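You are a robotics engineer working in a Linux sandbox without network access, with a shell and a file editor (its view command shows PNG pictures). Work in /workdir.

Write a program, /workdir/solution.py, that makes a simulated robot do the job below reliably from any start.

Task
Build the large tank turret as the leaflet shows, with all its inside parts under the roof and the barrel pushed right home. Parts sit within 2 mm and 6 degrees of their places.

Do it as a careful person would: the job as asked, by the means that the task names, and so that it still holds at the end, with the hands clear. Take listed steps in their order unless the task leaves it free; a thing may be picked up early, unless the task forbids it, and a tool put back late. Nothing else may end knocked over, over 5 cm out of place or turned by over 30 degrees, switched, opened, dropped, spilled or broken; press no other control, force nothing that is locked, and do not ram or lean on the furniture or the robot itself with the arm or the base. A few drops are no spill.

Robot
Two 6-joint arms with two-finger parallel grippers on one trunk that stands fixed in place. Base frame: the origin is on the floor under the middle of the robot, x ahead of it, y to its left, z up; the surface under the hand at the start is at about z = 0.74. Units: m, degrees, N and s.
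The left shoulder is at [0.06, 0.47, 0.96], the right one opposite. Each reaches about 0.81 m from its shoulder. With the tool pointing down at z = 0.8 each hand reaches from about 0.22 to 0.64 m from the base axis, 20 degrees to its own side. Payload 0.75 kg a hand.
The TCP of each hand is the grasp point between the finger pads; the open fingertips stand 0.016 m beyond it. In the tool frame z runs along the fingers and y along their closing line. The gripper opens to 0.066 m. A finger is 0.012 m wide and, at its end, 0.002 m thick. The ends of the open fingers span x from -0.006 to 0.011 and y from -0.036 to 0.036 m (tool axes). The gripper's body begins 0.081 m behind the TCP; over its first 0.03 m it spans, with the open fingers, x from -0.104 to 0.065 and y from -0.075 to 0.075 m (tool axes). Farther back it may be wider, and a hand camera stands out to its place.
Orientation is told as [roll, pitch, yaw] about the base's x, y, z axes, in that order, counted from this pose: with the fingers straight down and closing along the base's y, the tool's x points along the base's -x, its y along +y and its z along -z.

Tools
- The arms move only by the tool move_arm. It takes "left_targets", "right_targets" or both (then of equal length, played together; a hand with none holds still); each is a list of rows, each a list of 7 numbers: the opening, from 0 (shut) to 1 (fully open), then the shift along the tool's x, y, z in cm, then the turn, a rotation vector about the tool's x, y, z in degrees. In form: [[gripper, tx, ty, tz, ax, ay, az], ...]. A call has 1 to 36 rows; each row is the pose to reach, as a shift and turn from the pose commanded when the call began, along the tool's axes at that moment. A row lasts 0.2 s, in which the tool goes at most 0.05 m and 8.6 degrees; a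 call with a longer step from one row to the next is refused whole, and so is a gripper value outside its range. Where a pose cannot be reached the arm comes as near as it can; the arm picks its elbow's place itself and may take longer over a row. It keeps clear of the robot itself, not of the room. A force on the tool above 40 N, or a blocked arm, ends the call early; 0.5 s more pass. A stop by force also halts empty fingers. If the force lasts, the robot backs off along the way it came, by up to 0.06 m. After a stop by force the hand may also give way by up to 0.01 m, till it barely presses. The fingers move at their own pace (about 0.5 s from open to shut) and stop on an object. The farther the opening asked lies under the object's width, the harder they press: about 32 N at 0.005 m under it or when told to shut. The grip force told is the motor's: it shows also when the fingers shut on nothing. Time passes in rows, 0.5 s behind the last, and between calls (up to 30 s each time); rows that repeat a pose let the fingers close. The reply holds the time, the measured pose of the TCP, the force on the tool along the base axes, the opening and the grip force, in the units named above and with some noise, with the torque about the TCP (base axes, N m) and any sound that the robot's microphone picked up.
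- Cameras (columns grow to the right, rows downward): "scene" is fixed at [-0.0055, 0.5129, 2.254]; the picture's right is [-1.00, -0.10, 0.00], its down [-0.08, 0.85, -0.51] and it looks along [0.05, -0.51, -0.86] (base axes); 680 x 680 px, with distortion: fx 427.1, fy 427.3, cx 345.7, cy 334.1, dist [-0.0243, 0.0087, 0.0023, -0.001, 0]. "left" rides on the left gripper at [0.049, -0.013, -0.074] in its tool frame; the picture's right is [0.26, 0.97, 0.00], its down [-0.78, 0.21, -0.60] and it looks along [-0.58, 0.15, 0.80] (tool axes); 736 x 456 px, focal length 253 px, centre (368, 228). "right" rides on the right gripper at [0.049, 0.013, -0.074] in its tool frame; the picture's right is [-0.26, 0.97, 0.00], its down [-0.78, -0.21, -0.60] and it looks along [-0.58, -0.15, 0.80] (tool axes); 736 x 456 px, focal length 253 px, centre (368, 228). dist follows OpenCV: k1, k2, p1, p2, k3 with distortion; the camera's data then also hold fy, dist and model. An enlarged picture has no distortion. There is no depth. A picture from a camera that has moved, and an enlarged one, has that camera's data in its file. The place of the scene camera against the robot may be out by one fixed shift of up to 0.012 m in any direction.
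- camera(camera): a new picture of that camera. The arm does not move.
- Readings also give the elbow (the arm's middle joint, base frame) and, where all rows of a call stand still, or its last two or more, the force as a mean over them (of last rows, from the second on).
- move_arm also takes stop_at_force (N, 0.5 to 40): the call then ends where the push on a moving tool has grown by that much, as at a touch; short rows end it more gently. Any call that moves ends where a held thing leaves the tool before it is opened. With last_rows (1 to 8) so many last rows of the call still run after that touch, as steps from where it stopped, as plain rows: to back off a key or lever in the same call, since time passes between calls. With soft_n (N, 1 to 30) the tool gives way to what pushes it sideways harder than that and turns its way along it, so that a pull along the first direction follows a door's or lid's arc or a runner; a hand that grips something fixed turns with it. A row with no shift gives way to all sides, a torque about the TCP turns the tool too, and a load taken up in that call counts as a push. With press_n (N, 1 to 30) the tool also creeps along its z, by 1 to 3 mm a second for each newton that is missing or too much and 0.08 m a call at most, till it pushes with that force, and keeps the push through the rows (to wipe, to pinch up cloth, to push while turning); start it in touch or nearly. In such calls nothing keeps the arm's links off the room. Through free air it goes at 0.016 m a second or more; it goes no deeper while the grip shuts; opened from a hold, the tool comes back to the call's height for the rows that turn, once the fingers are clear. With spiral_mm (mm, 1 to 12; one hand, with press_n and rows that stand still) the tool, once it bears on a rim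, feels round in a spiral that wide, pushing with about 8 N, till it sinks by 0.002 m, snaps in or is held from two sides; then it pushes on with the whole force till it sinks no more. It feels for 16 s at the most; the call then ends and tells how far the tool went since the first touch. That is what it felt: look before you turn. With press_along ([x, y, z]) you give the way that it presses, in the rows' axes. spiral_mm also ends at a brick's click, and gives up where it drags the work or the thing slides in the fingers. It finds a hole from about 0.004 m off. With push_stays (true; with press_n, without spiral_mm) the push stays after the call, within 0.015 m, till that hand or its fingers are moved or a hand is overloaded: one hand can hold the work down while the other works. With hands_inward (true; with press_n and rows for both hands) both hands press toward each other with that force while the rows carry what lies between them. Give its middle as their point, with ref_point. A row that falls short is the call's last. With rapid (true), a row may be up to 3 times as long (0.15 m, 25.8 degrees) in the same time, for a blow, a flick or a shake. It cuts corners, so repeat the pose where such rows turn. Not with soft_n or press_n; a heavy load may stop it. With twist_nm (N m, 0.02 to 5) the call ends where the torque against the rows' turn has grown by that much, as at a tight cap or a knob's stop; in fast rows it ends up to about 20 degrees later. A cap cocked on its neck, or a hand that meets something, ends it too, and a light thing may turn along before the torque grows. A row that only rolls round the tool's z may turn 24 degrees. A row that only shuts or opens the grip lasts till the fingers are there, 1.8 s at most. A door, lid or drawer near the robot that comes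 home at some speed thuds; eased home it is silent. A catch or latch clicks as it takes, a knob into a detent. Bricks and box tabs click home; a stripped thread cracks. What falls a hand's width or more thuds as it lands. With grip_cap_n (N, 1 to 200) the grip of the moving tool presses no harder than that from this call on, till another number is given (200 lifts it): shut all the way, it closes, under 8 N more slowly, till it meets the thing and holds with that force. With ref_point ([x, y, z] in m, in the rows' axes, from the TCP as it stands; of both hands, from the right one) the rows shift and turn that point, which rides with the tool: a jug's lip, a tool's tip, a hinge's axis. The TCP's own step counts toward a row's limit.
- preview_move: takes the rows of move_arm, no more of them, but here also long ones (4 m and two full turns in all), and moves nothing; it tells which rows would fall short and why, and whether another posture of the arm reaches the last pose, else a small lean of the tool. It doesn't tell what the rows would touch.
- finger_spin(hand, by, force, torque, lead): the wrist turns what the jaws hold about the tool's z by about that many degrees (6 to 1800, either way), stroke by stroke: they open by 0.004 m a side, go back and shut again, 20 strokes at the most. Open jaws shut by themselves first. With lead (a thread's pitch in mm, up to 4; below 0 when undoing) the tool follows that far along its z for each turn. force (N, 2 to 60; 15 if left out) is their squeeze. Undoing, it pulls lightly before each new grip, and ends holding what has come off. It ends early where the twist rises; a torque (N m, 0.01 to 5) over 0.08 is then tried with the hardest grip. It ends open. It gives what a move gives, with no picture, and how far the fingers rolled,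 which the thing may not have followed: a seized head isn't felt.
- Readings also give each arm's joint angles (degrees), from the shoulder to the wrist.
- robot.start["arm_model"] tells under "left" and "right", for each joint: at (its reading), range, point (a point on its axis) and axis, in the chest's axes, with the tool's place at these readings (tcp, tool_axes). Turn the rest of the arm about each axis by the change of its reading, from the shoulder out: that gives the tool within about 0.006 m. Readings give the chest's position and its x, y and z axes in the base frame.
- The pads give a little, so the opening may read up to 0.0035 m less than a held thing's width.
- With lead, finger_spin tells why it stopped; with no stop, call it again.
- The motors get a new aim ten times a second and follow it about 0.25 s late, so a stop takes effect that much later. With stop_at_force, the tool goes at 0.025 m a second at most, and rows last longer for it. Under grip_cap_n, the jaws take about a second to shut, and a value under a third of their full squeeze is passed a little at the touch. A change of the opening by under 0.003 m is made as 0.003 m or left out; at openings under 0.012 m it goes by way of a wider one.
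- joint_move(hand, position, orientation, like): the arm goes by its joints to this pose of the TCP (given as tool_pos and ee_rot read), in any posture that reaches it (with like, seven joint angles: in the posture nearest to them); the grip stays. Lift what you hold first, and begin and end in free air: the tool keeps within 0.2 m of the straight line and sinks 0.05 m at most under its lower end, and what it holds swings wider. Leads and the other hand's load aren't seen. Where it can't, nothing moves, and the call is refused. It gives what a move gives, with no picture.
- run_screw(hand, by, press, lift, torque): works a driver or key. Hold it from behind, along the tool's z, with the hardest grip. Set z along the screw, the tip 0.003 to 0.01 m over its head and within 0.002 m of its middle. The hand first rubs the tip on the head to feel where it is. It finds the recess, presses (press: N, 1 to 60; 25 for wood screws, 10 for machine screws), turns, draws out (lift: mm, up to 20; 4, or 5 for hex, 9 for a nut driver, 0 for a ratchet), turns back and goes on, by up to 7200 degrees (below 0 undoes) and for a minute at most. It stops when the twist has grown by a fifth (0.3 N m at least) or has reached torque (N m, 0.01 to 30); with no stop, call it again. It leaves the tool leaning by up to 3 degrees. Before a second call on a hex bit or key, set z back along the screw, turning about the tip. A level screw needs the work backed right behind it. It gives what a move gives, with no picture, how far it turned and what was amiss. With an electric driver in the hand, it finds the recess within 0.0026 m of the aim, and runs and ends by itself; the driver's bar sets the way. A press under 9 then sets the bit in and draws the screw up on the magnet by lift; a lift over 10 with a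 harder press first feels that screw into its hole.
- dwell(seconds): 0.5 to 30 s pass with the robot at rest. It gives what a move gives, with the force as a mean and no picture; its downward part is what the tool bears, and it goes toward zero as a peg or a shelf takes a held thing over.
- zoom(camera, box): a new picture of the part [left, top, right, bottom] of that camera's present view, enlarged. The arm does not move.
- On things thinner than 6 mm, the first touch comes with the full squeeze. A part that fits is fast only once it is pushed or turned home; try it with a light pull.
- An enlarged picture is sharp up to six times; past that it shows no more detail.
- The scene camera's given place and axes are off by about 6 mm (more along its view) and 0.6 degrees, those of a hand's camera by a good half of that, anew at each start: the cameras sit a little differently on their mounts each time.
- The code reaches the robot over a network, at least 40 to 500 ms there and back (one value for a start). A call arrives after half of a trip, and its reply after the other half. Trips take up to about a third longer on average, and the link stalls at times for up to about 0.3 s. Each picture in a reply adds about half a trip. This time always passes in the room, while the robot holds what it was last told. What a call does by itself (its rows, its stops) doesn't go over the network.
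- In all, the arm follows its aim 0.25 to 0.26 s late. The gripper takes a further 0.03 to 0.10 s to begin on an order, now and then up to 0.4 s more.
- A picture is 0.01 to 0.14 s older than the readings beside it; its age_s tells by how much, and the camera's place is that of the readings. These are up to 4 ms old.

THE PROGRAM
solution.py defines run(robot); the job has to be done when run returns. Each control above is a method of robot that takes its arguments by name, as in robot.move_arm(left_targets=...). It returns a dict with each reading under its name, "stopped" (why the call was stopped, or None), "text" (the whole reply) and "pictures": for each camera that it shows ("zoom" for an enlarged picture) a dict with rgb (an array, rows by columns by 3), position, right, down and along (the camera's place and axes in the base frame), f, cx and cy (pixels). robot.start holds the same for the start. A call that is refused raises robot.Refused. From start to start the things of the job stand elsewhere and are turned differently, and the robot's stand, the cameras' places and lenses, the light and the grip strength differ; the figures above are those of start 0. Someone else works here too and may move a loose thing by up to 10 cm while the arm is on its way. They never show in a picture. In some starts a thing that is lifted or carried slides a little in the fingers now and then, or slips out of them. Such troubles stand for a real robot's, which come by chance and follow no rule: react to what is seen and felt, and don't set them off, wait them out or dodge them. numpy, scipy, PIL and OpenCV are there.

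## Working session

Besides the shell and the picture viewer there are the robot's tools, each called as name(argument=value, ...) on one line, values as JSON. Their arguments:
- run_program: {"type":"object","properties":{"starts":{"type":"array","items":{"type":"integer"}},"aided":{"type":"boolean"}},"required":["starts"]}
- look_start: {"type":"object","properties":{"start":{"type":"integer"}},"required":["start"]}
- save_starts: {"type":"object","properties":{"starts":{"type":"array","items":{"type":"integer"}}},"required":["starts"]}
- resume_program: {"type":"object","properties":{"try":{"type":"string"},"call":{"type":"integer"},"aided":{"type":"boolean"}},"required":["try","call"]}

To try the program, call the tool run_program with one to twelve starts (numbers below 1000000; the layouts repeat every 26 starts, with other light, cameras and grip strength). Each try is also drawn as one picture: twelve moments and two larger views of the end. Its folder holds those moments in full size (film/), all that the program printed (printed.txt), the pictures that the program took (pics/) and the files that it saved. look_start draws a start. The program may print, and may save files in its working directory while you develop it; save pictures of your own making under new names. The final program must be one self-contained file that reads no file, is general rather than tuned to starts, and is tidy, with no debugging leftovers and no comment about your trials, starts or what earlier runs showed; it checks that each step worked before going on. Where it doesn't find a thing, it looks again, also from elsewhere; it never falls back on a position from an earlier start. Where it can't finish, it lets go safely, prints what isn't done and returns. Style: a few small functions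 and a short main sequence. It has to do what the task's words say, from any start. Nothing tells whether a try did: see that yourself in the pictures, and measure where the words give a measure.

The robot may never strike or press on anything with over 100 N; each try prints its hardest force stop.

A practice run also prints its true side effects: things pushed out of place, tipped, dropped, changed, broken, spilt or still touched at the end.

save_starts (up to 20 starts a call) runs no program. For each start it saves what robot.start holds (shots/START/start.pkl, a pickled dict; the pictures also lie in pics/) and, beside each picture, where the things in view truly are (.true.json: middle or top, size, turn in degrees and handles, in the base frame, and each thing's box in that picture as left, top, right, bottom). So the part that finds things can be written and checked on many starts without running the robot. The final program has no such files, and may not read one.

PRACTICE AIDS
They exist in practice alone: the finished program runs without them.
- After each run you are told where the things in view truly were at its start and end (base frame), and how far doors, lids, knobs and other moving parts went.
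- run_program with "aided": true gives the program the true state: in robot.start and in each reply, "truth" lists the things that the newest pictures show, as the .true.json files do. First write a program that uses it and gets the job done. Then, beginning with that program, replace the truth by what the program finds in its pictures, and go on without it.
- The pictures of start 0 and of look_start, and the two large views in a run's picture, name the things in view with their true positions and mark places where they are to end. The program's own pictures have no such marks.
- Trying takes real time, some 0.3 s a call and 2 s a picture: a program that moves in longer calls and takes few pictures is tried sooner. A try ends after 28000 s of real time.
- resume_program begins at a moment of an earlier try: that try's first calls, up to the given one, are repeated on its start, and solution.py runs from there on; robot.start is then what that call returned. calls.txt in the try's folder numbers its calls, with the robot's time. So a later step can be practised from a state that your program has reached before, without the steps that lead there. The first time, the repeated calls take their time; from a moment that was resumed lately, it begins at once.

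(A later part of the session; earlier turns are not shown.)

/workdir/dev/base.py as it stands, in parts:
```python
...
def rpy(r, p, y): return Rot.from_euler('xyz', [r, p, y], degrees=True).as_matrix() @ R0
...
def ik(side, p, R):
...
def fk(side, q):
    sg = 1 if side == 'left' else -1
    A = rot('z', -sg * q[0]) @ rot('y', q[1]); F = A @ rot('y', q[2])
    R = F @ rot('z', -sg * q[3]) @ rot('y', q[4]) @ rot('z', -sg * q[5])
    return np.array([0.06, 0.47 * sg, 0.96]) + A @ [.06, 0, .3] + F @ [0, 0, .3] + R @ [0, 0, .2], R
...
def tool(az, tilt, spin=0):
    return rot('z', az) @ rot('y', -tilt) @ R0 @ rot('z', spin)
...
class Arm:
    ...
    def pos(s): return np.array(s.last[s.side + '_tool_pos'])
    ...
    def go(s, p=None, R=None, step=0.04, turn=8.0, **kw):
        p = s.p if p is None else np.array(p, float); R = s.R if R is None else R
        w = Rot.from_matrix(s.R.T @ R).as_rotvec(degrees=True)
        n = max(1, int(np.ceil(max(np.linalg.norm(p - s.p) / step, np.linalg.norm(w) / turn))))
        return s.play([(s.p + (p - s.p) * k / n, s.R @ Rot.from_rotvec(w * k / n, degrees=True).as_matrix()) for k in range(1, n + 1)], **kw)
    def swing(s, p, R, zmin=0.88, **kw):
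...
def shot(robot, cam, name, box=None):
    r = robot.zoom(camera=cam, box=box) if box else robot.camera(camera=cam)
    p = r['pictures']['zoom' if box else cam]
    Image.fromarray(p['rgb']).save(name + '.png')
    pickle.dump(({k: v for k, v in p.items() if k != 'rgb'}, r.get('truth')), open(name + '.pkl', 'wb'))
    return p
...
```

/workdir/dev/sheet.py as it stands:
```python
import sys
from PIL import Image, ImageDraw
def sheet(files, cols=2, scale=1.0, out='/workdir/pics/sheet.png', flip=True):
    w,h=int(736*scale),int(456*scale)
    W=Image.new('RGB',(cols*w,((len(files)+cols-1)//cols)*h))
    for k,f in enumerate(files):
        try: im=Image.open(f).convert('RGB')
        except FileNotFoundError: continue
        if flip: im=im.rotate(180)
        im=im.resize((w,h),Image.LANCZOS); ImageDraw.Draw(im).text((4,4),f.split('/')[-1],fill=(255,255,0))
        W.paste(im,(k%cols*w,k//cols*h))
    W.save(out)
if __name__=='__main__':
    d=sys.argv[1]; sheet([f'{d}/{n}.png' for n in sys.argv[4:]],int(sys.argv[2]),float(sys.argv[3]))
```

```bash
cd /workdir; grep -v "^right\|chest" runs/008_start10/printed.txt | cut -c1-220 | tail -42; python3 dev/sheet.py runs/008_start10 3 .75 grip0 grip0z grip1z grip2 grip2z grip3z own0 own1 pre down shut up
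```

```text
left cmd [0.37 0.05 0.93] [0. 0. 0.] err [1.4 3.8 0.1] [ 0.4  0.2 -0.3] [-8.5, 10.8, -1.3] [53.3, 35.8, 0.0, 61.6, -0.1, 83.0, 52.9] 
left cmd [0.37 0.05 0.93] [0. 0. 0.] err [1.9 2.8 0. ] [0.2 0.  0.1] [-4.6, 6.5, -0.7] [53.3, 35.9, 0.0, 61.5, -0.1, 82.8, 53.3] 
left cmd [0.37 0.05 0.93] [  0.   0. -90.] err [1.8 1.1 0.6] [ 0.  -0.1  0.5] [2.1, -2.0, 1.5] [53.4, 35.9, 0.0, 61.2, -0.1, 82.8, -36.2] 
left cmd [0.37 0.05 0.93] [  0.   0. -45.] err [1.2 1.1 1. ] [ 0.1 -0.  -0.5] [-4.4, 6.1, -0.1] [53.4, 36.0, 0.0, 61.1, -0.1, 83.0, 7.9] 
left cmd [0.49 0.19 0.86] [0. 0. 0.] err [ 2.3 -1.9  5.2] [-0.6 -0.2 -0.2] [0.6, 0.3, 2.4] [32.9, 37.6, 0.0, 71.1, 0.4, 70.8, 32.6] 
left cmd [0.49  0.19  0.792] [0. 0. 0.] err [ 3.  -2.5  5. ] [-0.6 -0.2 -0.1] [1.8, -0.9, 2.5] [33.0, 43.5, 0.0, 74.3, 0.5, 61.7, 32.6] 
left cmd [0.49  0.19  0.792] [0. 0. 0.] err [3.7 0.2 4.2] [-0.4 -0.1  0.2] [1.3, 0.3, 4.2] [32.7, 43.6, 0.0, 74.3, 0.3, 61.8, 32.7] 
time_s: 34.3
left_tool_pos: [0.4937, 0.1902, 0.7962]
left_ee_rot: [-0.4, -0.1, 0.2]
left_wrist_force: [1.3, 0.3, 4.2]
left_mean force: [1.0, 0.55, 4.79]
left_ft_torque: [0.18, 0.13, -0.01]
left_opening: 0.0059
left_grasp_force: 28.3
left_joint angles: [32.7, 43.6, 0.0, 74.3, 0.3, 61.8, 32.7]
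left_elbow: [0.27, 0.3349, 1.1361]
left joints allow a turn about the tool's z of: [200.0, -140.0]
left cmd [0.49 0.19 0.84] [0. 0. 0.] err [ -5.1   4.6 -17. ] [1.1 2.3 0.5] [0.0, 0.2, -7.6] [32.8, 41.1, 0.0, 73.5, 0.4, 68.0, 33.1] 
time_s: 38.1
left_tool_pos: [0.4849, 0.1946, 0.823]
left_ee_rot: [1.1, 2.3, 0.5]
left_wrist_force: [0.0, 0.2, -7.6]
left_mean force: [0.04, 0.04, -7.53]
left_ft_torque: [0.15, -0.11, 0.07]
left_opening: 0.0059
left_grasp_force: 28.3
left_joint angles: [32.8, 41.1, 0.0, 73.5, 0.4, 68.0, 33.1]
left_elbow: [0.2631, 0.3389, 1.1472]
left joints allow a turn about the tool's z of: [200.0, -140.0]
{'name': 'large turret shell', 'centre': [0.48, 0.104, 0.796], 'size': [0.196, 0.134, 0.05], 'yaw': -91.0, 'tilt': 4, 'foot_top_z': [0.763, 0.828]}
{'name': 'turret project board', 'centre': [0.434, 0.05, 0.752], 'size': [0.8, 0.3, 0.025], 'yaw': -90.0, 'tilt': 0, 'foot_top_z': [0.74, 0.765]}
left cmd [0.49  0.19  0.795] [0. 0. 0.] err [2.5 0.1 3.9] [-0.3  0.1  0.4] [1.8, -0.2, 3.0] [32.8, 43.3, 0.0, 74.2, 0.3, 62.5, 33.0] 
left cmd [0.49  0.19  0.795] [0. 0. 0.] err [ 2.7 -0.8  2.7] [-0.6 -0.1  0.4] [3.8, -2.2, 0.8] [32.8, 43.3, 0.0, 74.5, 0.5, 61.8, 32.9] 
left cmd [0.49 0.19 0.88] [0. 0. 0.] err [ -3.5   2.3 -12.4] [0.4 1.4 0.2] [-0.5, -0.4, -5.5] [32.9, 37.3, 0.0, 71.2, 0.5, 73.0, 32.9] 
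{'name': 'large turret shell', 'centre': [0.488, 0.099, 0.773], 'size': [0.196, 0.134, 0.05], 'yaw': -91.0, 'tilt': 0, 'foot_top_z': [0.748, 0.798]}
{'name': 'turret project board', 'centre': [0.434, 0.05, 0.752], 'size': [0.8, 0.3, 0.025], 'yaw': -90.0, 'tilt': 0, 'foot_top_z': [0.74, 0.765]}
```

View /workdir/pics/sheet.png

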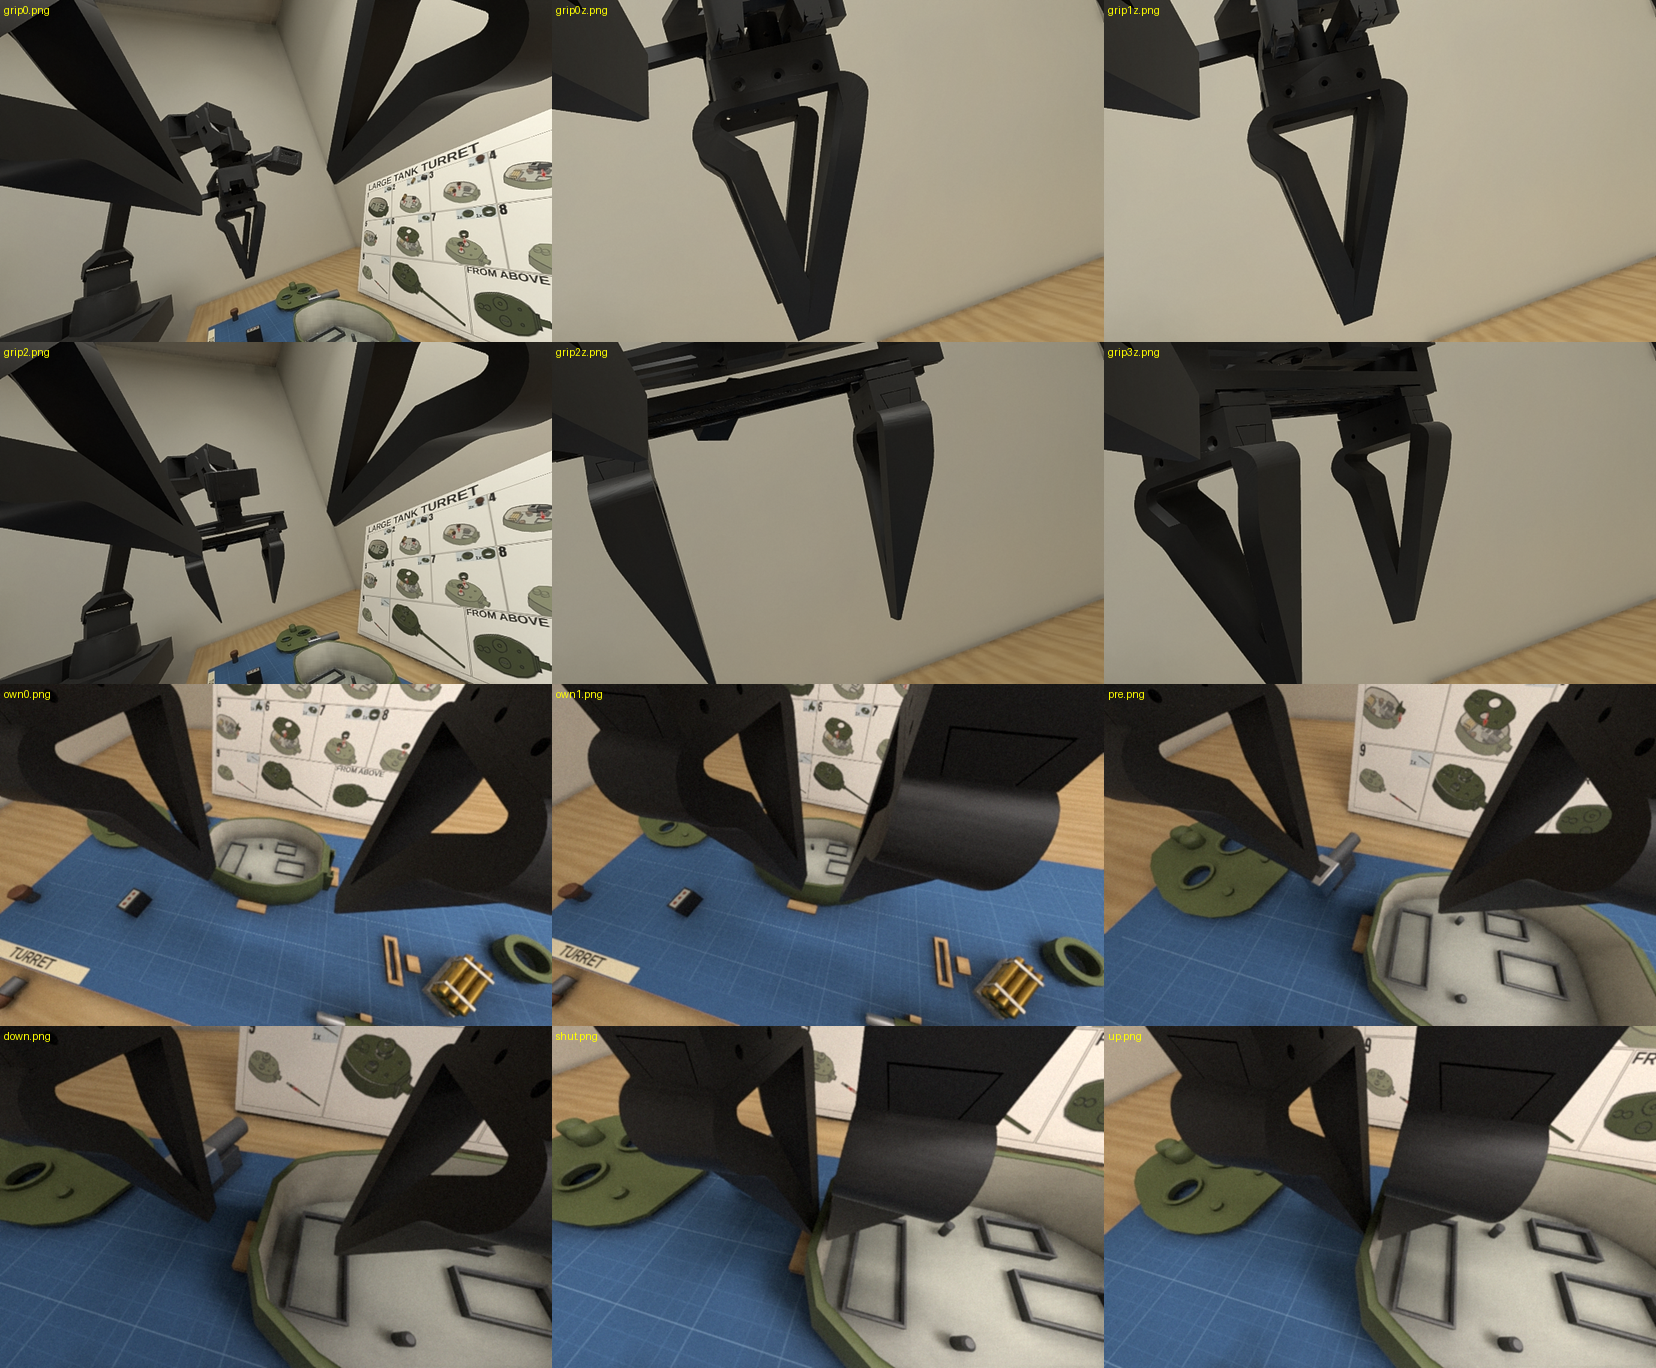

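```bash
cd /workdir; cat dev/base.py > solution.py; cat >> solution.py <<'EOF'
def run(robot):
    A = {'left': Arm(robot,'left'), 'right': Arm(robot,'right')}
    L, R = A['left'], A['right']
    R.swing([0.35,-0.3,1.0], tool(0,0))
    L.swing([0.49,0.19,0.86], tool(0,0), g=1, hold=2)
    L.go([0.49,0.19,0.790], step=.015, hold=2)
    L.go(g=0, hold=5)
    L.go([0.49,0.19,0.87], step=.01, hold=3)
    L.go([0.385,0.17,0.87], tool(35,0), step=.01, turn=3, hold=3)
    shot(robot,'left','carry')
    L.go([0.385,0.17,0.79], step=.005, hold=3)
    L.go(g=.6, hold=4)
    L.go([0.385,0.17,0.90])
    L.swing([0.42,0.2,0.86], tool(0,0), hold=3)
    for ax in range(3):
        print('axis', ax)
        for d in [1,1,1,1,1,1,2,2,2,2,-1,-1,-1,-1,-1,-1,-2,-2,-2,-2]:
            p = L.p.copy(); p[ax] += d/1000
            L.go(p, hold=1, quiet=True); print(d, (L.p*1000).round(1), (L.pos()*1000).round(1), L.last['left_ee_rot'])
    robot.camera(camera='scene')
EOF
```

```text
(no output)
```

run_program(starts=[10], aided=true)

```text
start 10: the program ran to its end; ended at 95 s after 72 calls; force stops 0; side effects: none; picture: runs/009_start10/film.png
truly, at the start (base frame, m): model breech middle [0.55, 0.249, 0.766], turned -17.0 degrees; model radio middle [0.383, 0.256, 0.761], turned 171.0 degrees; stowage rack middle [0.382, -0.132, 0.763], turned 47.0 degrees; round turret seat middle [0.358, 0.422, 0.761], turned -107.0 degrees; round turret seat middle [0.263, 0.337, 0.75], turned -96.0 degrees; turret roof middle [0.534, 0.398, 0.76], turned -105.0 degrees; turret cupola middle [0.424, -0.209, 0.759], turned 96.0 degrees; wide cupola hatch middle [0.407, -0.328, 0.758], turned -8.0 degrees; small roof hatch middle [0.276, -0.274, 0.754], turned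 -155.0 degrees; turret mantlet middle [0.339, -0.278, 0.763], turned 142.0 degrees; model barrel middle [0.323, -0.113, 0.764], turned -90.0 degrees; turret project board middle [0.435, 0.05, 0.752], turned -90.0 degrees; large turret shell middle [0.49, 0.099, 0.773], turned -90.0 degrees; turret leaflet middle [0.738, 0.061, 0.873], turned -96.0 degrees
truly, at the end (base frame, m): model breech middle [0.549, 0.25, 0.766], turned -17.0 degrees; model radio middle [0.382, 0.256, 0.761], turned 171.0 degrees; stowage rack middle [0.382, -0.132, 0.763], turned 47.0 degrees; round turret seat middle [0.357, 0.422, 0.761], turned -107.0 degrees; round turret seat middle [0.263, 0.337, 0.75], turned -96.0 degrees; turret roof middle [0.533, 0.398, 0.76], turned -105.0 degrees; turret cupola middle [0.424, -0.209, 0.759], turned 96.0 degrees; wide cupola hatch middle [0.407, -0.328, 0.758], turned -8.0 degrees; small roof hatch middle [0.275, -0.274, 0.754], turned -155.0 degrees; turret mantlet middle [0.339, -0.278, 0.763], turned 142.0 degrees; model barrel middle [0.323, -0.113, 0.764], turned -90.0 degrees; large turret shell middle [0.44, 0.089, 0.78], turned -57.0 degrees; turret project board middle [0.434, 0.05, 0.752], turned -90.0 degrees; turret leaflet middle [0.738, 0.061, 0.873], turned -96.0 degrees; duster middle [0.531, -0.612, 0.756], its own corners [[0.473, -0.676, 0.741], [0.433, -0.604, 0.743], [0.617, -0.594, 0.741], [0.597, -0.681, 0.741]], 27% lying open
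9.7] [-0.3, 0.2, 0.0]
-2 [426. 200. 860.] [427.7 200.3 857.6] [-0.2, 0.5, 0.0]
-2 [424. 200. 860.] [424.8 200.8 855.1] [0.0, 0.7, 0.0]
-2 [422. 200. 860.] [422.9 201.5 855. ] [0.0, 0.7, 0.0]
-2 [420. 200. 860.] [421.2 200.9 855.4] [0.0, 0.7, 0.0]
axis 1
1 [420. 201. 860.] [421.  201.  855.2] [0.0, 0.7, 0.0]
1 [420. 202. 860.] [420.9 201.  855.2] [0.0, 0.7, 0.0]
1 [420. 203. 860.] [420.6 201.6 854.8] [0.0, 0.8, 0.0]
1 [420. 204. 860.] [419.7 201.8 854.5] [0.0, 0.8, 0.0]
1 [420. 205. 860.] [419.7 201.9 854.6] [0.0, 0.7, 0.0]
1 [420. 206. 860.] [419.4 203.1 854.4] [0.0, 0.7, 0.1]
2 [420. 208. 860.] [418.4 205.1 854.4] [0.0, 0.7, 0.0]
2 [420. 210. 860.] [419.  206.  854.2] [0.0, 0.7, 0.0]
2 [420. 212. 860.] [418.9 208.4 855.2] [0.0, 0.7, 0.0]
2 [420. 214. 860.] [418.9 210.8 854.6] [0.0, 0.7, 0.0]
-1 [420. 213. 860.] [418.7 211.  854.8] [0.0, 0.7, 0.0]
-1 [420. 212. 860.] [418.7 211.  854.9] [0.0, 0.7, 0.0]
-1 [420. 211. 860.] [418.2 211.2 855. ] [0.0, 0.8, 0.0]
-1 [420. 210. 860.] [418.2 211.2 855.2] [0.0, 0.8, 0.0]
-1 [420. 209. 860.] [418.  211.2 855.5] [0.1, 0.9, 0.0]
-1 [420. 208. 860.] [418.1 211.2 856. ] [0.1, 0.9, 0.0]
-2 [420. 206. 860.] [418.6 208.9 857.3] [-0.1, 0.7, 0.0]
-2 [420. 204. 860.] [419.5 205.9 859.7] [-0.3, 0.4, 0.0]
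-2 [420. 202. 860.] [419.8 203.6 861.2] [-0.4, 0.3, 0.0]
-2 [420. 200. 860.] [419.2 202.7 861.1] [-0.4, 0.3, 0.0]
axis 2
1 [420. 200. 861.] [419.7 201.8 862.4] [-0.4, 0.3, 0.0]
1 [420. 200. 862.] [419.4 201.8 862.5] [-0.3, 0.3, 0.1]
1 [420. 200. 863.] [419.3 201.7 862.6] [-0.3, 0.4, 0.1]
1 [420. 200. 864.] [418.7 201.9 862.6] [-0.2, 0.5, 0.1]
1 [420. 200. 865.] [418.3 202.1 862.8] [-0.1, 0.6, 0.0]
1 [420. 200. 866.] [418.2 202.4 863.2] [0.0, 0.7, 0.0]
2 [420. 200. 868.] [417.9 202.5 863.4] [0.1, 0.8, 0.0]
2 [420. 200. 870.] [417.4 202.7 864.2] [0.2, 1.0, 0.0]
2 [420. 200. 872.] [417.2 202.9 864.9] [0.3, 1.1, 0.0]
2 [420. 200. 874.] [418.1 202.  866.8] [0.3, 1.1, 0.0]
-1 [420. 200. 873.] [418.2 201.8 867.1] [0.2, 1.1, 0.0]
-1 [420. 200. 872.] [418.7 201.7 867.2] [0.1, 0.9, 0.0]
-1 [420. 200. 871.] [418.9 201.4 867.4] [0.1, 0.9, 0.0]
-1 [420. 200. 870.] [419.6 200.8 867.4] [-0.1, 0.7, 0.0]
-1 [420. 200. 869.] [419.7 200.7 867.5] [-0.1, 0.6, 0.0]
-1 [420. 200. 868.] [420.8 199.8 867.6] [-0.3, 0.3, 0.0]
-2 [420. 200. 866.] [421.4 199.3 867.4] [-0.5, 0.1, 0.0]
-2 [420. 200. 864.] [421.9 198.8 867.3] [-0.6, -0.1, 0.0]
-2 [420. 200. 862.] [422.2 198.5 867.1] [-0.7, -0.2, 0.0]
-2 [420. 200. 860.] [422.6 198.3 865.5] [-0.8, -0.3, 0.0]
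```

```bash
cd /workdir; cut -c1-200 runs/009_start10/printed.txt | head -50
```

```text
right cmd [ 0.35 -0.3   1.  ] [0. 0. 0.] err [-0.5  0.5 -1.4] [ 0.2  0.3 -0.1] [7.8, 4.9, 2.0] [30.3, -3.0, 0.0, 105.4, 0.4, 77.8, 30.2] 
left cmd [0.49 0.19 0.86] [0. 0. 0.] err [-1.   1.3  2. ] [0.1 0.5 0.4] [-11.3, 6.1, 0.8] [33.0, 37.6, 0.0, 71.8, 0.2, 71.1, 33.2] 
left cmd [0.49 0.19 0.79] [0. 0. 0.] err [ 3.  -2.1  5.8] [-0.4 -0.3  0.4] [1.3, -1.1, 3.8] [33.0, 43.6, 0.0, 74.3, 0.2, 61.6, 33.2] 
left cmd [0.49 0.19 0.79] [0. 0. 0.] err [3.5 0.4 5.5] [-0.2 -0.2  0.4] [1.2, 0.8, 5.1] [32.8, 43.6, 0.0, 74.4, 0.1, 61.8, 33.1] 
left cmd [0.49 0.19 0.87] [0. 0. 0.] err [ -4.    4.1 -17.4] [1.1 2.  0.4] [1.4, -0.5, -8.1] [32.8, 38.8, 0.0, 71.6, 0.3, 71.9, 33.1] 
left cmd [0.385 0.17  0.87 ] [ 0.  0. 35.] err [-0.4  2.8 -8.7] [ 0.6  0.8 -0.3] [10.1, -8.4, -4.5] [42.4, 25.1, 0.0, 93.8, 0.1, 62.1, 77.0] 
left cmd [0.385 0.17  0.79 ] [ 0.  0. 35.] err [ 3.6 -1.5  8.8] [-0.7 -0.7 -0.3] [-1.0, 2.3, 8.2] [42.5, 31.4, 0.0, 97.0, 0.1, 50.6, 77.1] 
left cmd [0.385 0.17  0.79 ] [ 0.  0. 35.] err [ 2.2 -1.4  5.3] [-0.6 -0.3 -0.1] [0.3, -0.4, 2.6] [42.5, 31.9, 0.0, 97.0, 0.4, 50.5, 77.1] 
left cmd [0.385 0.17  0.9  ] [ 0.  0. 35.] err [-1.9  3.  -6.9] [ 0.6  1.  -0.1] [0.2, 0.5, -4.6] [42.5, 22.3, 0.0, 91.7, 0.4, 67.1, 77.1] 
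left cmd [0.42 0.2  0.86] [0. 0. 0.] err [-1.  -4.3  6.4] [-0.7 -0.4  0.1] [1.0, -2.1, 2.5] [37.2, 25.6, 0.0, 92.0, 0.4, 61.8, 37.0] 
axis 0
1 [421. 200. 860.] [418.9 196.6 864.8] [-0.6, -0.2, 0.0]
1 [422. 200. 860.] [418.9 197.1 863.2] [-0.5, 0.0, 0.1]
1 [423. 200. 860.] [419.4 198.2 862.6] [-0.3, 0.2, 0.1]
1 [424. 200. 860.] [420.3 198.8 862. ] [-0.3, 0.2, 0.1]
1 [425. 200. 860.] [421.  198.4 862.3] [-0.3, 0.2, 0.1]
1 [426. 200. 860.] [422.5 198.6 862. ] [-0.3, 0.2, 0.1]
2 [428. 200. 860.] [424.1 198.3 861.4] [-0.3, 0.2, 0.1]
2 [430. 200. 860.] [426.3 198.3 861.4] [-0.3, 0.3, 0.0]
2 [432. 200. 860.] [428.3 198.6 861.5] [-0.3, 0.3, 0.0]
2 [434. 200. 860.] [430.  198.2 862.6] [-0.3, 0.3, 0.0]
-1 [433. 200. 860.] [430.2 198.1 862.6] [-0.3, 0.2, 0.0]
-1 [432. 200. 860.] [430.7 198.1 862.6] [-0.4, 0.1, 0.0]
-1 [431. 200. 860.] [431.3 197.7 862.4] [-0.5, 0.0, 0.0]
-1 [430. 200. 860.] [431.2 197.8 862.3] [-0.5, 0.0, 0.0]
-1 [429. 200. 860.] [430.6 198.1 861. ] [-0.4, 0.1, 0.0]
-1 [428. 200. 860.] [429.2 198.8 859.7] [-0.3, 0.2, 0.0]
-2 [426. 200. 860.] [427.7 200.3 857.6] [-0.2, 0.5, 0.0]
-2 [424. 200. 860.] [424.8 200.8 855.1] [0.0, 0.7, 0.0]
-2 [422. 200. 860.] [422.9 201.5 855. ] [0.0, 0.7, 0.0]
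-2 [420. 200. 860.] [421.2 200.9 855.4] [0.0, 0.7, 0.0]
axis 1
1 [420. 201. 860.] [421.  201.  855.2] [0.0, 0.7, 0.0]
1 [420. 202. 860.] [420.9 201.  855.2] [0.0, 0.7, 0.0]
1 [420. 203. 860.] [420.6 201.6 854.8] [0.0, 0.8, 0.0]
1 [420. 204. 860.] [419.7 201.8 854.5] [0.0, 0.8, 0.0]
1 [420. 205. 860.] [419.7 201.9 854.6] [0.0, 0.7, 0.0]
1 [420. 206. 860.] [419.4 203.1 854.4] [0.0, 0.7, 0.1]
2 [420. 208. 860.] [418.4 205.1 854.4] [0.0, 0.7, 0.0]
2 [420. 210. 860.] [419.  206.  854.2] [0.0, 0.7, 0.0]
2 [420. 212. 860.] [418.9 208.4 855.2] [0.0, 0.7, 0.0]
2 [420. 214. 860.] [418.9 210.8 854.6] [0.0, 0.7, 0.0]
-1 [420. 213. 860.] [418.7 211.  854.8] [0.0, 0.7, 0.0]
-1 [420. 212. 860.] [418.7 211.  854.9] [0.0, 0.7, 0.0]
-1 [420. 211. 860.] [418.2 211.2 855. ] [0.0, 0.8, 0.0]
-1 [420. 210. 860.] [418.2 211.2 855.2] [0.0, 0.8, 0.0]
-1 [420. 209. 860.] [418.  211.2 855.5] [0.1, 0.9, 0.0]
-1 [420. 208. 860.] [418.1 211.2 856. ] [0.1, 0.9, 0.0]
-2 [420. 206. 860.] [418.6 208.9 857.3] [-0.1, 0.7, 0.0]
-2 [420. 204. 860.] [419.5 205.9 859.7] [-0.3, 0.4, 0.0]
```

```bash
cd /workdir; cat > dev/util.py <<'EOF'
import pickle, json, numpy as np, cv2
from PIL import Image
def load(path):
    p, t = pickle.load(open(path + '.pkl', 'rb')); p = dict(p)
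    p['rgb'] = np.array(Image.open(path + '.png').convert('RGB')); return p
def rectify(p, x0, x1, y0, y1, z, res):
    R = np.array([p['right'], p['down'], p['along']])
    X, Y = np.meshgrid(np.arange(x1, x0, -res), np.arange(y1, y0, -res), indexing='ij')
    q = (np.stack([X, Y, 0 * X + z], -1) - p['position']) @ R.T
    return cv2.remap(p['rgb'], (p['cx'] + p['f'] * q[..., 0] / q[..., 2]).astype('f4'), (p['cy'] + p['f'] * q[..., 1] / q[..., 2]).astype('f4'), cv2.INTER_CUBIC)
EOF
python3 - <<'EOF'
import sys; sys.path.insert(0,'dev')
from util import *
ims=[rectify(load('runs/004_start0/'+n),.36,.71,-.48,.38,.748,.0005) for n in ['sc_a','sc_shell','sc_b']]
o=ims[0].copy()
for im in ims[1:]:
    m=cv2.erode((im.sum(2)>0).astype('u1'),np.ones((5,5)))>0; o[m]=im[m]
Image.fromarray(o).save('pics/rect.png')
EOF
```

```text
(no output)
```

View /workdir/pics/rect.png

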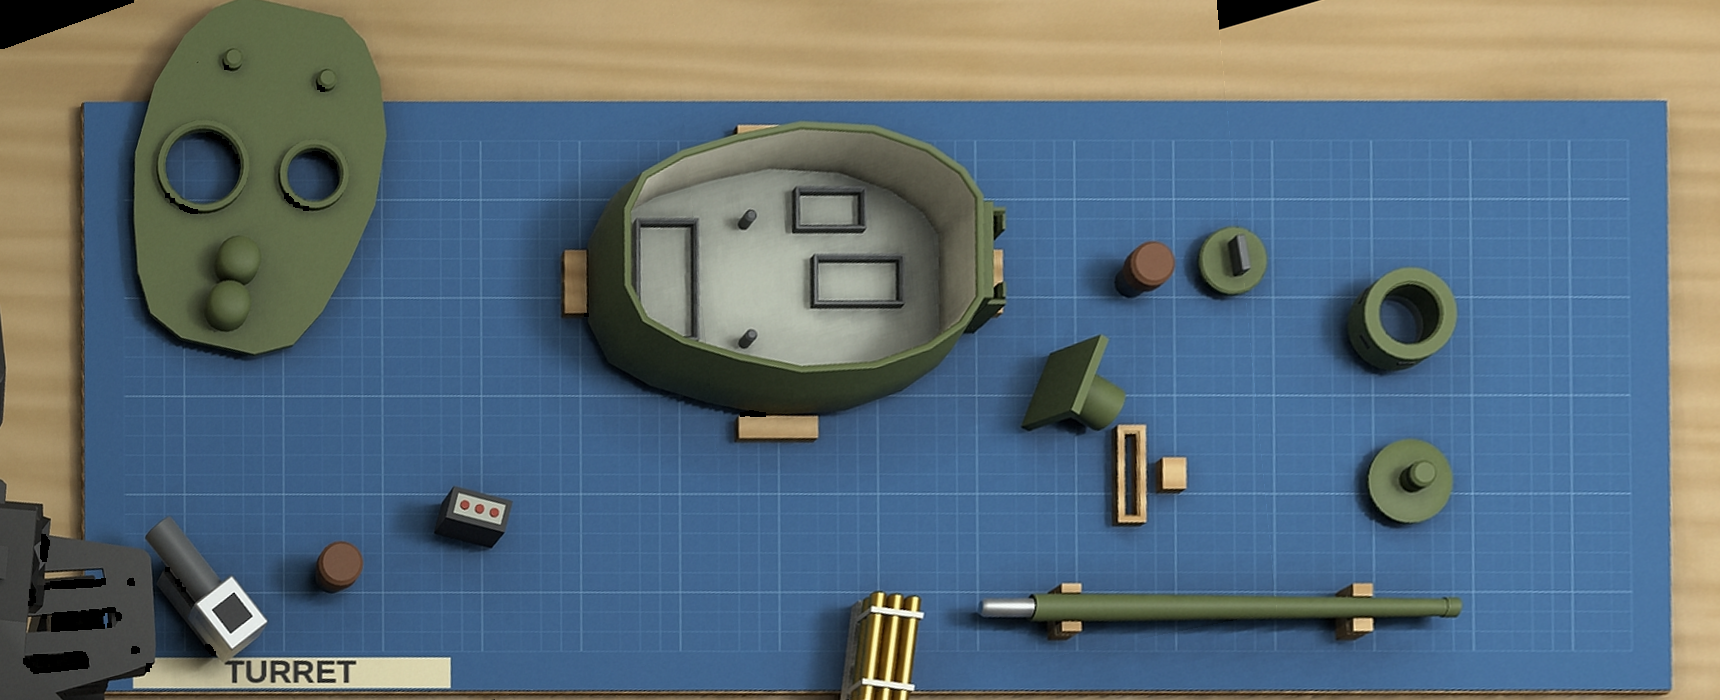

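```bash
cd /workdir; cat > dev/boardfit.py <<'EOF'
import sys; sys.path.insert(0,'/workdir/dev')
from util import *
from scipy.spatial.transform import Rotation as Rot
def T_(R=np.eye(3), p=(0,0,0)):
    T=np.eye(4); T[:3,:3]=R; T[:3,3]=p; return T
def camT(p): 
    R=np.array([p['right'],p['down'],p['along']]).T; u,_,v=np.linalg.svd(R); return T_(u@v, np.array(p['position'])*1000)
def ap(T,P): return P@T[:3,:3].T+T[:3,3]
def proj(p,Q): return Q[...,:2]/Q[...,2:]*p['f']+[p['cx'],p['cy']]
def samp(img,uv): return cv2.remap(img,(uv[...,0]-OFF).astype('f4'),(uv[...,1]-OFF).astype('f4'),cv2.INTER_LINEAR,borderValue=0)
OFF=0.5
def lines(step):
    P,D,K=[],[],[]
    for x in range(-130,131,10):
        if x%step==0:
            for y in np.arange(-375,380,10): P.append([x,y,0]);D.append([0,1,0]);K.append(x+2000)
    for y in range(-380,381,10):
        if y%step==0:
            for x in np.arange(-125,130,10): P.append([x,y,0]);D.append([1,0,0]);K.append(y)
    return np.array(P,float),np.array(D,float),np.array(K)
def ridge(p):
    im=p['rgb'].astype('f4'); b=cv2.GaussianBlur(im,(0,0),1.5)
    blue=(b[...,2]>1.18*b[...,0]+4)&(b[...,1]>b[...,0])
    blue=cv2.erode(blue.astype('u1'),np.ones((7,7)))
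    g=np.log(im[...,0]+im[...,1]+20)
    return (cv2.GaussianBlur(g,(0,0),.9)-cv2.GaussianBlur(g,(0,0),2.2))*blue, blue
def coarse(p,T):
    "T: board<-camera guess"
    r,blue=ridge(p)
    v,u=np.nonzero(r>np.percentile(r[blue>0],88)); w=np.minimum(r[v,u],.05)
    d=np.c_[(u+.5-p['cx'])/p['f'],(v+.5-p['cy'])/p['f'],np.ones(len(u))]; d/=np.linalg.norm(d,axis=1)[:,None]
    def sharp(R):
        e=d@R.T; s=0
        for k in (0,1):
            a=np.arctan2(e[:,k],-e[:,2]); h=np.bincount(((a+3.2)*200).astype(int),w,1300)
            s+=((h-cv2.blur(h[None],(9,1))[0])**2).sum()
        return s
    R=T[:3,:3]; rng=np.random.default_rng(0)
    for span,n in [(6,2500),(1.5,400),(.4,200)]:
        c=[Rot.from_rotvec(x,degrees=True).as_matrix()@R for x in rng.uniform(-span,span,(n,3))]+[R]
        R=max(c,key=sharp)
    e=d@R.T; ok=e[:,2]<-.3; t=e[ok,:2]/-e[ok,2:]; ww=w[ok]
    best=max(((np.abs(z).sum(),h,z) for h in np.arange(T[2,3]-20,T[2,3]+20,.5) for z in [sum((ww[:,None]*np.exp(2j*np.pi*k*t*h/50)).sum(0)*0 for k in [1])+0] ),key=lambda a:a[0]) if 0 else None
    bs=-1
    for h in np.arange(T[2,3]-20,T[2,3]+20,.5):
        s=0;ph=[]
        for k in (0,1):
            hh=np.bincount(((t[:,k]*h)%50*2).astype(int)%100,ww,100); hh=hh+np.roll(hh,1)+np.roll(hh,-1); s+=hh.max(); ph.append(-(hh.argmax()+.5)/2)
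        if s>bs: bs,pos=s,[T[k,3]+(ph[k]-T[k,3]+25)%50-25 for k in (0,1)]+[h]
    return T_(R,pos)
def refine(p,T,shift=None):
    r,blue=ridge(p); C=np.linalg.inv(T)
    for it,(step,rg) in enumerate([(50,4),(50,3),(50,2),(10,2),(10,1.5),(10,1.5)]):
        P,D,K=lines(step)
        if shift: P=P+np.array([shift.get(k,0) for k in K])[:,None]*D[:,[1,0,2]]
        Q=ap(C,P); m=Q[:,2]>20; P,D,K,Q=P[m],D[m],K[m],Q[m]
        uv=proj(p,Q); tg=proj(p,ap(C,P+D))-uv; n=np.c_[-tg[:,1],tg[:,0]]; n/=np.linalg.norm(n,axis=1)[:,None]
        sc=((proj(p,ap(C,P+D[:,[1,0,2]]))-uv)*n).sum(1)
        s=np.arange(-rg-.5,rg+.6,.5)
        pr=np.mean([samp(r,uv[:,None]+a*tg[:,None]+s[None,:,None]*n[:,None]) for a in (-3,-1.5,0,1.5,3)],0)
        j=pr[:,1:-1].argmax(1)+1; i=np.arange(len(j)); a,b,c=pr[i,j-1],pr[i,j],pr[i,j+1]
        m=(b>.006)&(b>=a)&(b>=c)&((np.abs(sc)>.7)|(K%50==0))
        e=s[j]+.25*(a-c)/np.minimum(a-2*b+c,-1e-9)
        g=np.c_[n,-(n*Q[:,:2]).sum(1)/Q[:,2]]*p['f']/Q[:,2:]
        J=np.c_[np.cross(Q,g),g][m]; e=e[m]; w0=np.minimum(b[m],.03); x=np.zeros(6)
        for _ in range(4):
            w=w0/(1+((e-J@x)/(rg/4))**2); x=np.linalg.solve(J.T@(J*w[:,None]),J.T@(w*e))
        C=T_(Rot.from_rotvec(x[:3]).as_matrix(),x[3:])@C
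    res=e-J@x
    return np.linalg.inv(C), np.median(np.abs(res)), m.sum(), (K[m],res/sc[m],w*sc[m]**2)
if __name__=='__main__':
    import glob
    B=T_(p=[435,50,748]); out={}; allr=[]
    names=[f[:-6] for f in sorted(glob.glob('runs/007_start10/*_r.pkl'))]+['runs/006_start10/shell_'+c for c in 'abceg']+['runs/006_start10/breech_%d'%k for k in range(3)]
    for n in names:
        p=load(n); T0=np.linalg.inv(B)@camT(p)
        T,med,cnt,rs=refine(p,coarse(p,T0)); out[n]=T; allr.append(rs)
        print(n[16:].ljust(10),'dp',(T[:3,3]-T0[:3,3]).round(1),'dR',Rot.from_matrix(T[:3,:3]@T0[:3,:3].T).as_rotvec(degrees=True).round(2),'med %.2f'%med,cnt)
    pickle.dump(out,open('dev/cams.pkl','wb'))
    K,r,w=map(np.concatenate,zip(*allr))
    print({int(k):round(float(np.average(r[K==k],weights=w[K==k])),2) for k in np.unique(K) if (K==k).sum()>30})
EOF
time python3 dev/boardfit.py
```

```text
/barrel_0  dp [-1.1 -5.5 -6.5] dR [ 1.21  1.32 -1.07] med 0.13 928
/barrel_1  dp [ 5.   1.6 -4.6] dR [ 0.85  0.08 -2.09] med 0.08 583
/barrel_2  dp [ 1.4 -8.8 -9.9] dR [ 0.4   1.79 -1.08] med 0.20 403
/cupola_0  dp [-0.3 -5.7 -6.4] dR [ 1.51  0.91 -1.26] med 0.14 933
/cupola_1  dp [ 5.4  1.2 -4.8] dR [ 1.11 -0.19 -2.02] med 0.08 683
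/cupola_2  dp [ 1.3 -9.2 -8.5] dR [ 0.85  1.59 -1.58] med 0.16 494
/mantlet_0 dp [-1.4 -4.7 -6.5] dR [ 1.29  0.73 -1.59] med 0.10 671
/mantlet_1 dp [ 4.4  1.3 -5.2] dR [ 0.87 -0.44 -2.2 ] med 0.08 638
/mantlet_2 dp [  0.3 -10.   -8.7] dR [ 0.56  1.39 -1.75] med 0.21 369
/rack_0    dp [-0.4 -5.6 -6.5] dR [ 1.33  1.14 -1.16] med 0.14 1107
/rack_1    dp [ 5.5  1.1 -4.7] dR [ 0.91  0.06 -2.04] med 0.06 624
/rack_2    dp [ 1.4 -9.1 -9. ] dR [ 0.71  1.75 -1.29] med 0.17 497
/radio_0   dp [ 0.6  0.3 -1.2] dR [ 1.4  -0.69 -1.61] med 0.20 849
/radio_1   dp [-2.7 -1.7  1.2] dR [ 0.81 -0.02 -2.27] med 0.27 560
/radio_2   dp [ 2.1 -0.9  1.5] dR [ 1.08 -1.25 -1.8 ] med 0.20 441
/roof_0    dp [ 2.2 -1.3  0.9] dR [ 1.83  0.14 -1.23] med 0.20 177
/roof_1    dp [-0.6 -1.8  1.6] dR [ 1.28  0.51 -1.98] med 0.25 313
/roof_2    dp [ 42.  -33.4 -34. ] dR [ 2.85 18.2  13.37] med 0.30 19
/seat_0    dp [1.1 0.  0.9] dR [ 1.54  0.2  -1.71] med 0.19 484
/seat_1    dp [-2.4 -1.4  1.4] dR [ 0.54  0.36 -2.18] med 0.33 374
/seat_2    dp [ 2.9 -0.5  1.9] dR [ 1.05 -0.82 -1.95] med 0.26 298
/seatb_0   dp [ 1.1  0.8 -0.8] dR [ 1.39 -0.49 -1.71] med 0.24 466
/seatb_1   dp [-3.5  0.5  1.6] dR [ 0.92  0.16 -2.1 ] med 0.20 357
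/seatb_2   dp [1.9 2.1 0.8] dR [ 1.14 -1.14 -1.9 ] med 0.21 241
/small_0   dp [-1.5 -4.9 -6.9] dR [ 1.16  0.83 -1.69] med 0.11 491
/small_1   dp [ 4.5  1.3 -5.6] dR [ 0.6  -0.39 -2.33] med 0.08 462
/small_2   dp [ 17.7   4.8 -19.1] dR [ 2.63 -4.33  5.05] med 0.73 125
/wide_0    dp [-0.7 -5.2 -6.2] dR [ 1.45  0.53 -1.54] med 0.08 599
/wide_1    dp [ 7.4  2.2 11.8] dR [-4.91 -0.19 -1.39] med 0.84 247
/wide_2    dp [-0.1 -9.7 -8. ] dR [ 0.85  1.32 -1.81] med 0.15 257
/shell_a   dp [ 2.2 -7.9 16. ] dR [ 4.64 -0.55 -1.09] med 0.44 236
/shell_b   dp [-0.7 -1.7  0.8] dR [ 1.89 -0.56 -1.27] med 0.21 364
/shell_c   dp [ 1.7 -1.5 -1. ] dR [ 1.65 -1.18 -1.12] med 0.26 364
/shell_e   dp [ 8.9 -2.7 -5. ] dR [ 0.58  0.72 -1.99] med 0.10 413
/shell_g   dp [ 8.4 -5.8 -6.6] dR [ 0.08  1.22 -1.87] med 0.12 503
/breech_0  dp [ 1.9 -1.2 -0.7] dR [ 1.66 -0.34 -1.02] med 0.16 112
/breech_1  dp [-0.4 -3.8  1.4] dR [ 1.39  0.33 -2.43] med 0.25 215
/breech_2  dp [ 0.4 -4.4  0.7] dR [ 0.88 -0.97 -2.11] med 0.21 63
{-380: -0.02, -370: 0.17, -360: -0.0, -350: -0.23, -340: -0.0, -330: 0.09, -320: 0.24, -300: -0.13, -290: 0.04, -280: 0.12, -270: 0.29, -250: -0.1, -240: 0.07, -230: 0.1, -220: 0.21, -200: -0.12, -190: 0.07, -180: 0.12, -170: 0.24, -150: -0.07, -140: 0.08, -130: 0.1, -120: 0.26, -100: -0.08, -90: 0.13, -80: 0.18, -70: 0.39, -50: -0.03, -40: 0.23, -30: 0.1, 0: -0.06, 10: 0.09, 20: 0.11, 50: -0.06, 100: -0.06, 150: -0.12, 160: 0.04, 170: 0.14, 180: 0.26, 200: -0.1, 210: 0.05, 220: 0.08, 230: 0.1, 240: 0.06, 250: -0.08, 260: 0.08, 270: 0.13, 280: 0.12, 300: -0.05, 310: 0.07, 320: 0.14, 350: -0.03, 360: 0.08, 370: 0.11, 1870: 0.07, 1880: 0.02, 1890: 0.04, 1900: 0.02, 1910: 0.02, 1920: -0.0, 1930: 0.01, 1940: -0.0, 1950: -0.01, 1960: 0.01, 1970: -0.01, 1980: -0.05, 1990: -0.03, 2000: -0.04,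 2010: -0.03, 2020: -0.02, 2030: -0.0, 2040: 0.01, 2050: -0.03, 2060: -0.01, 2070: -0.03, 2080: -0.01, 2090: 0.0, 2100: -0.03, 2110: -0.02, 2120: -0.03, 2130: -0.03}
real	0m17.497s
user	0m17.330s
sys	0m0.252s
```

```bash
cd /workdir; cat > dev/kin.py <<'EOF'
import sys; sys.path.insert(0,'/workdir/dev')
from boardfit import *
import base
from scipy.optimize import least_squares
np.set_printoptions(suppress=True,linewidth=200,precision=2)
cams=pickle.load(open('dev/cams.pkl','rb'))
for side in ['left','right']:
    D=[]
    for n,T in cams.items():
        if '007' not in n or n.split('/')[-1] in ('roof_2','small_2','wide_1'): continue
        r=pickle.load(open(n+'_r.pkl','rb')); p=load(n)
        if np.linalg.norm(p['position']-r[side+'_tool_pos'])>.1: continue
        tool=T_(base.rpy(*r[side+'_ee_rot']),np.array(r[side+'_tool_pos'])*1000)
        D.append((base.ik(side,tool[:3,3]/1000,tool[:3,:3]),camT(p),T_(p=[435,50,748])@T,n))
    def FK(q): p,R=base.fk(side,q); return T_(R,p*1000)
    def ex(x): return T_(Rot.from_rotvec(x[:3],degrees=True).as_matrix(),x[3:6])
    def res(x,sag):
        o=[]
        for q,C,Ct,n in D:
            dq=x[:6].copy()
            if sag: dq[1]+=x[18]*np.sin(np.radians(q[1]+11))+x[19]*np.sin(np.radians(q[1]+q[2])); dq[2]+=x[20]*np.sin(np.radians(q[1]+q[2])); dq[4]+=x[21]*np.sin(np.radians(q[1]+q[2]+q[4]))
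            P=ex(x[12:18])@FK(q+dq)@np.linalg.inv(FK(q))@C@ex(x[6:12])
            o+=[*(Ct[:3,3]-P[:3,3]),*(5*Rot.from_matrix(Ct[:3,:3]@P[:3,:3].T).as_rotvec(degrees=True))]
        return np.r_[o,x/np.r_[[3]*6,[.5]*3,[3]*3,[.01]*3,[.5]*3,[2]*4]*.3]
    for sag in (0,1):
        s=least_squares(res,np.zeros(22),args=(sag,)); print(side,sag,s.x); r=s.fun[:-22].reshape(-1,6)/[1,1,1,5,5,5]; print('rms',np.sqrt((r**2).mean(0)))
    print(r)
EOF
python3 dev/kin.py
```

```text
left 0 [ 0.55 -0.02  0.01 -1.8   0.4  -0.17 -0.04  0.11 -0.05 -1.63  1.55  0.85  0.03 -0.02 -0.    0.85  1.28 -0.7   0.    0.    0.    0.  ]
rms [0.66 0.44 0.8  0.12 0.11 0.08]
left 1 [ 0.56 -0.08  0.3  -1.81  0.47 -0.16 -0.03  0.1  -0.05 -1.6   0.94  1.14  0.03 -0.02 -0.    0.57  1.42 -0.1  -0.12  0.28 -0.6   0.11]
rms [0.54 0.44 0.78 0.12 0.12 0.08]
[[-0.73  0.09 -0.85 -0.14 -0.11 -0.  ]
 [ 0.41  0.34  0.61  0.16 -0.02  0.03]
 [-0.1   0.23 -1.02  0.21 -0.07 -0.05]
 [ 0.75 -0.55  0.39  0.01  0.18 -0.03]
 [ 1.07  0.26  1.    0.08  0.05 -0.11]
 [-0.35 -0.74  0.7   0.01  0.1   0.05]
 [ 0.12  0.53  0.52  0.   -0.12  0.06]
 [ 0.33  0.01 -0.17  0.11 -0.05  0.07]
 [-0.52 -0.53 -0.52 -0.02 -0.1   0.17]
 [-0.39  0.22  0.67  0.16 -0.15  0.09]
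 [-0.38  0.63 -1.36  0.17 -0.2  -0.08]]
right 0 [-0.57 -0.11  0.27  1.93 -0.48 -0.09  0.16  0.01 -0.11 -4.17 -5.93  4.58 -0.01 -0.02  0.    0.98 -2.35  0.68  0.    0.    0.    0.  ]
rms [0.37 0.38 0.56 0.04 0.07 0.04]
right 1 [-0.55 -0.64  0.67  1.94 -0.44 -0.09  0.14  0.   -0.1  -4.21 -6.18  4.46 -0.01 -0.02  0.    1.3  -2.26  0.65  0.05  0.58 -0.46  0.13]
rms [0.34 0.37 0.52 0.05 0.06 0.04]
[[-0.78  0.3  -0.14 -0.   -0.06  0.01]
 [ 0.18  0.02  0.82 -0.13 -0.04 -0.02]
 [-0.16 -0.56 -1.05 -0.02 -0.16  0.11]
 [-0.01  0.19  0.29  0.05  0.03 -0.01]
 [ 0.51 -0.11  0.58 -0.02 -0.03 -0.02]
 [ 0.46 -0.26 -0.25 -0.01  0.03 -0.05]
 [-0.37  0.68  0.14 -0.05 -0.   -0.05]
 [-0.05 -0.35  0.34  0.04 -0.04 -0.01]
 [ 0.   -0.53 -0.77 -0.05 -0.09  0.03]
 [-0.28  0.41 -0.1   0.   -0.03  0.02]
 [ 0.43 -0.04  0.68 -0.1  -0.04  0.01]
 [ 0.06 -0.51 -0.38  0.02 -0.04  0.03]
 [-0.28  0.3  -0.39 -0.03 -0.01 -0.03]
 [ 0.31 -0.35  0.04  0.07 -0.01 -0.01]
 [ 0.29  0.27  0.68 -0.01  0.1  -0.04]
 [ 0.16 -0.26 -0.25 -0.01  0.04  0.01]]
```

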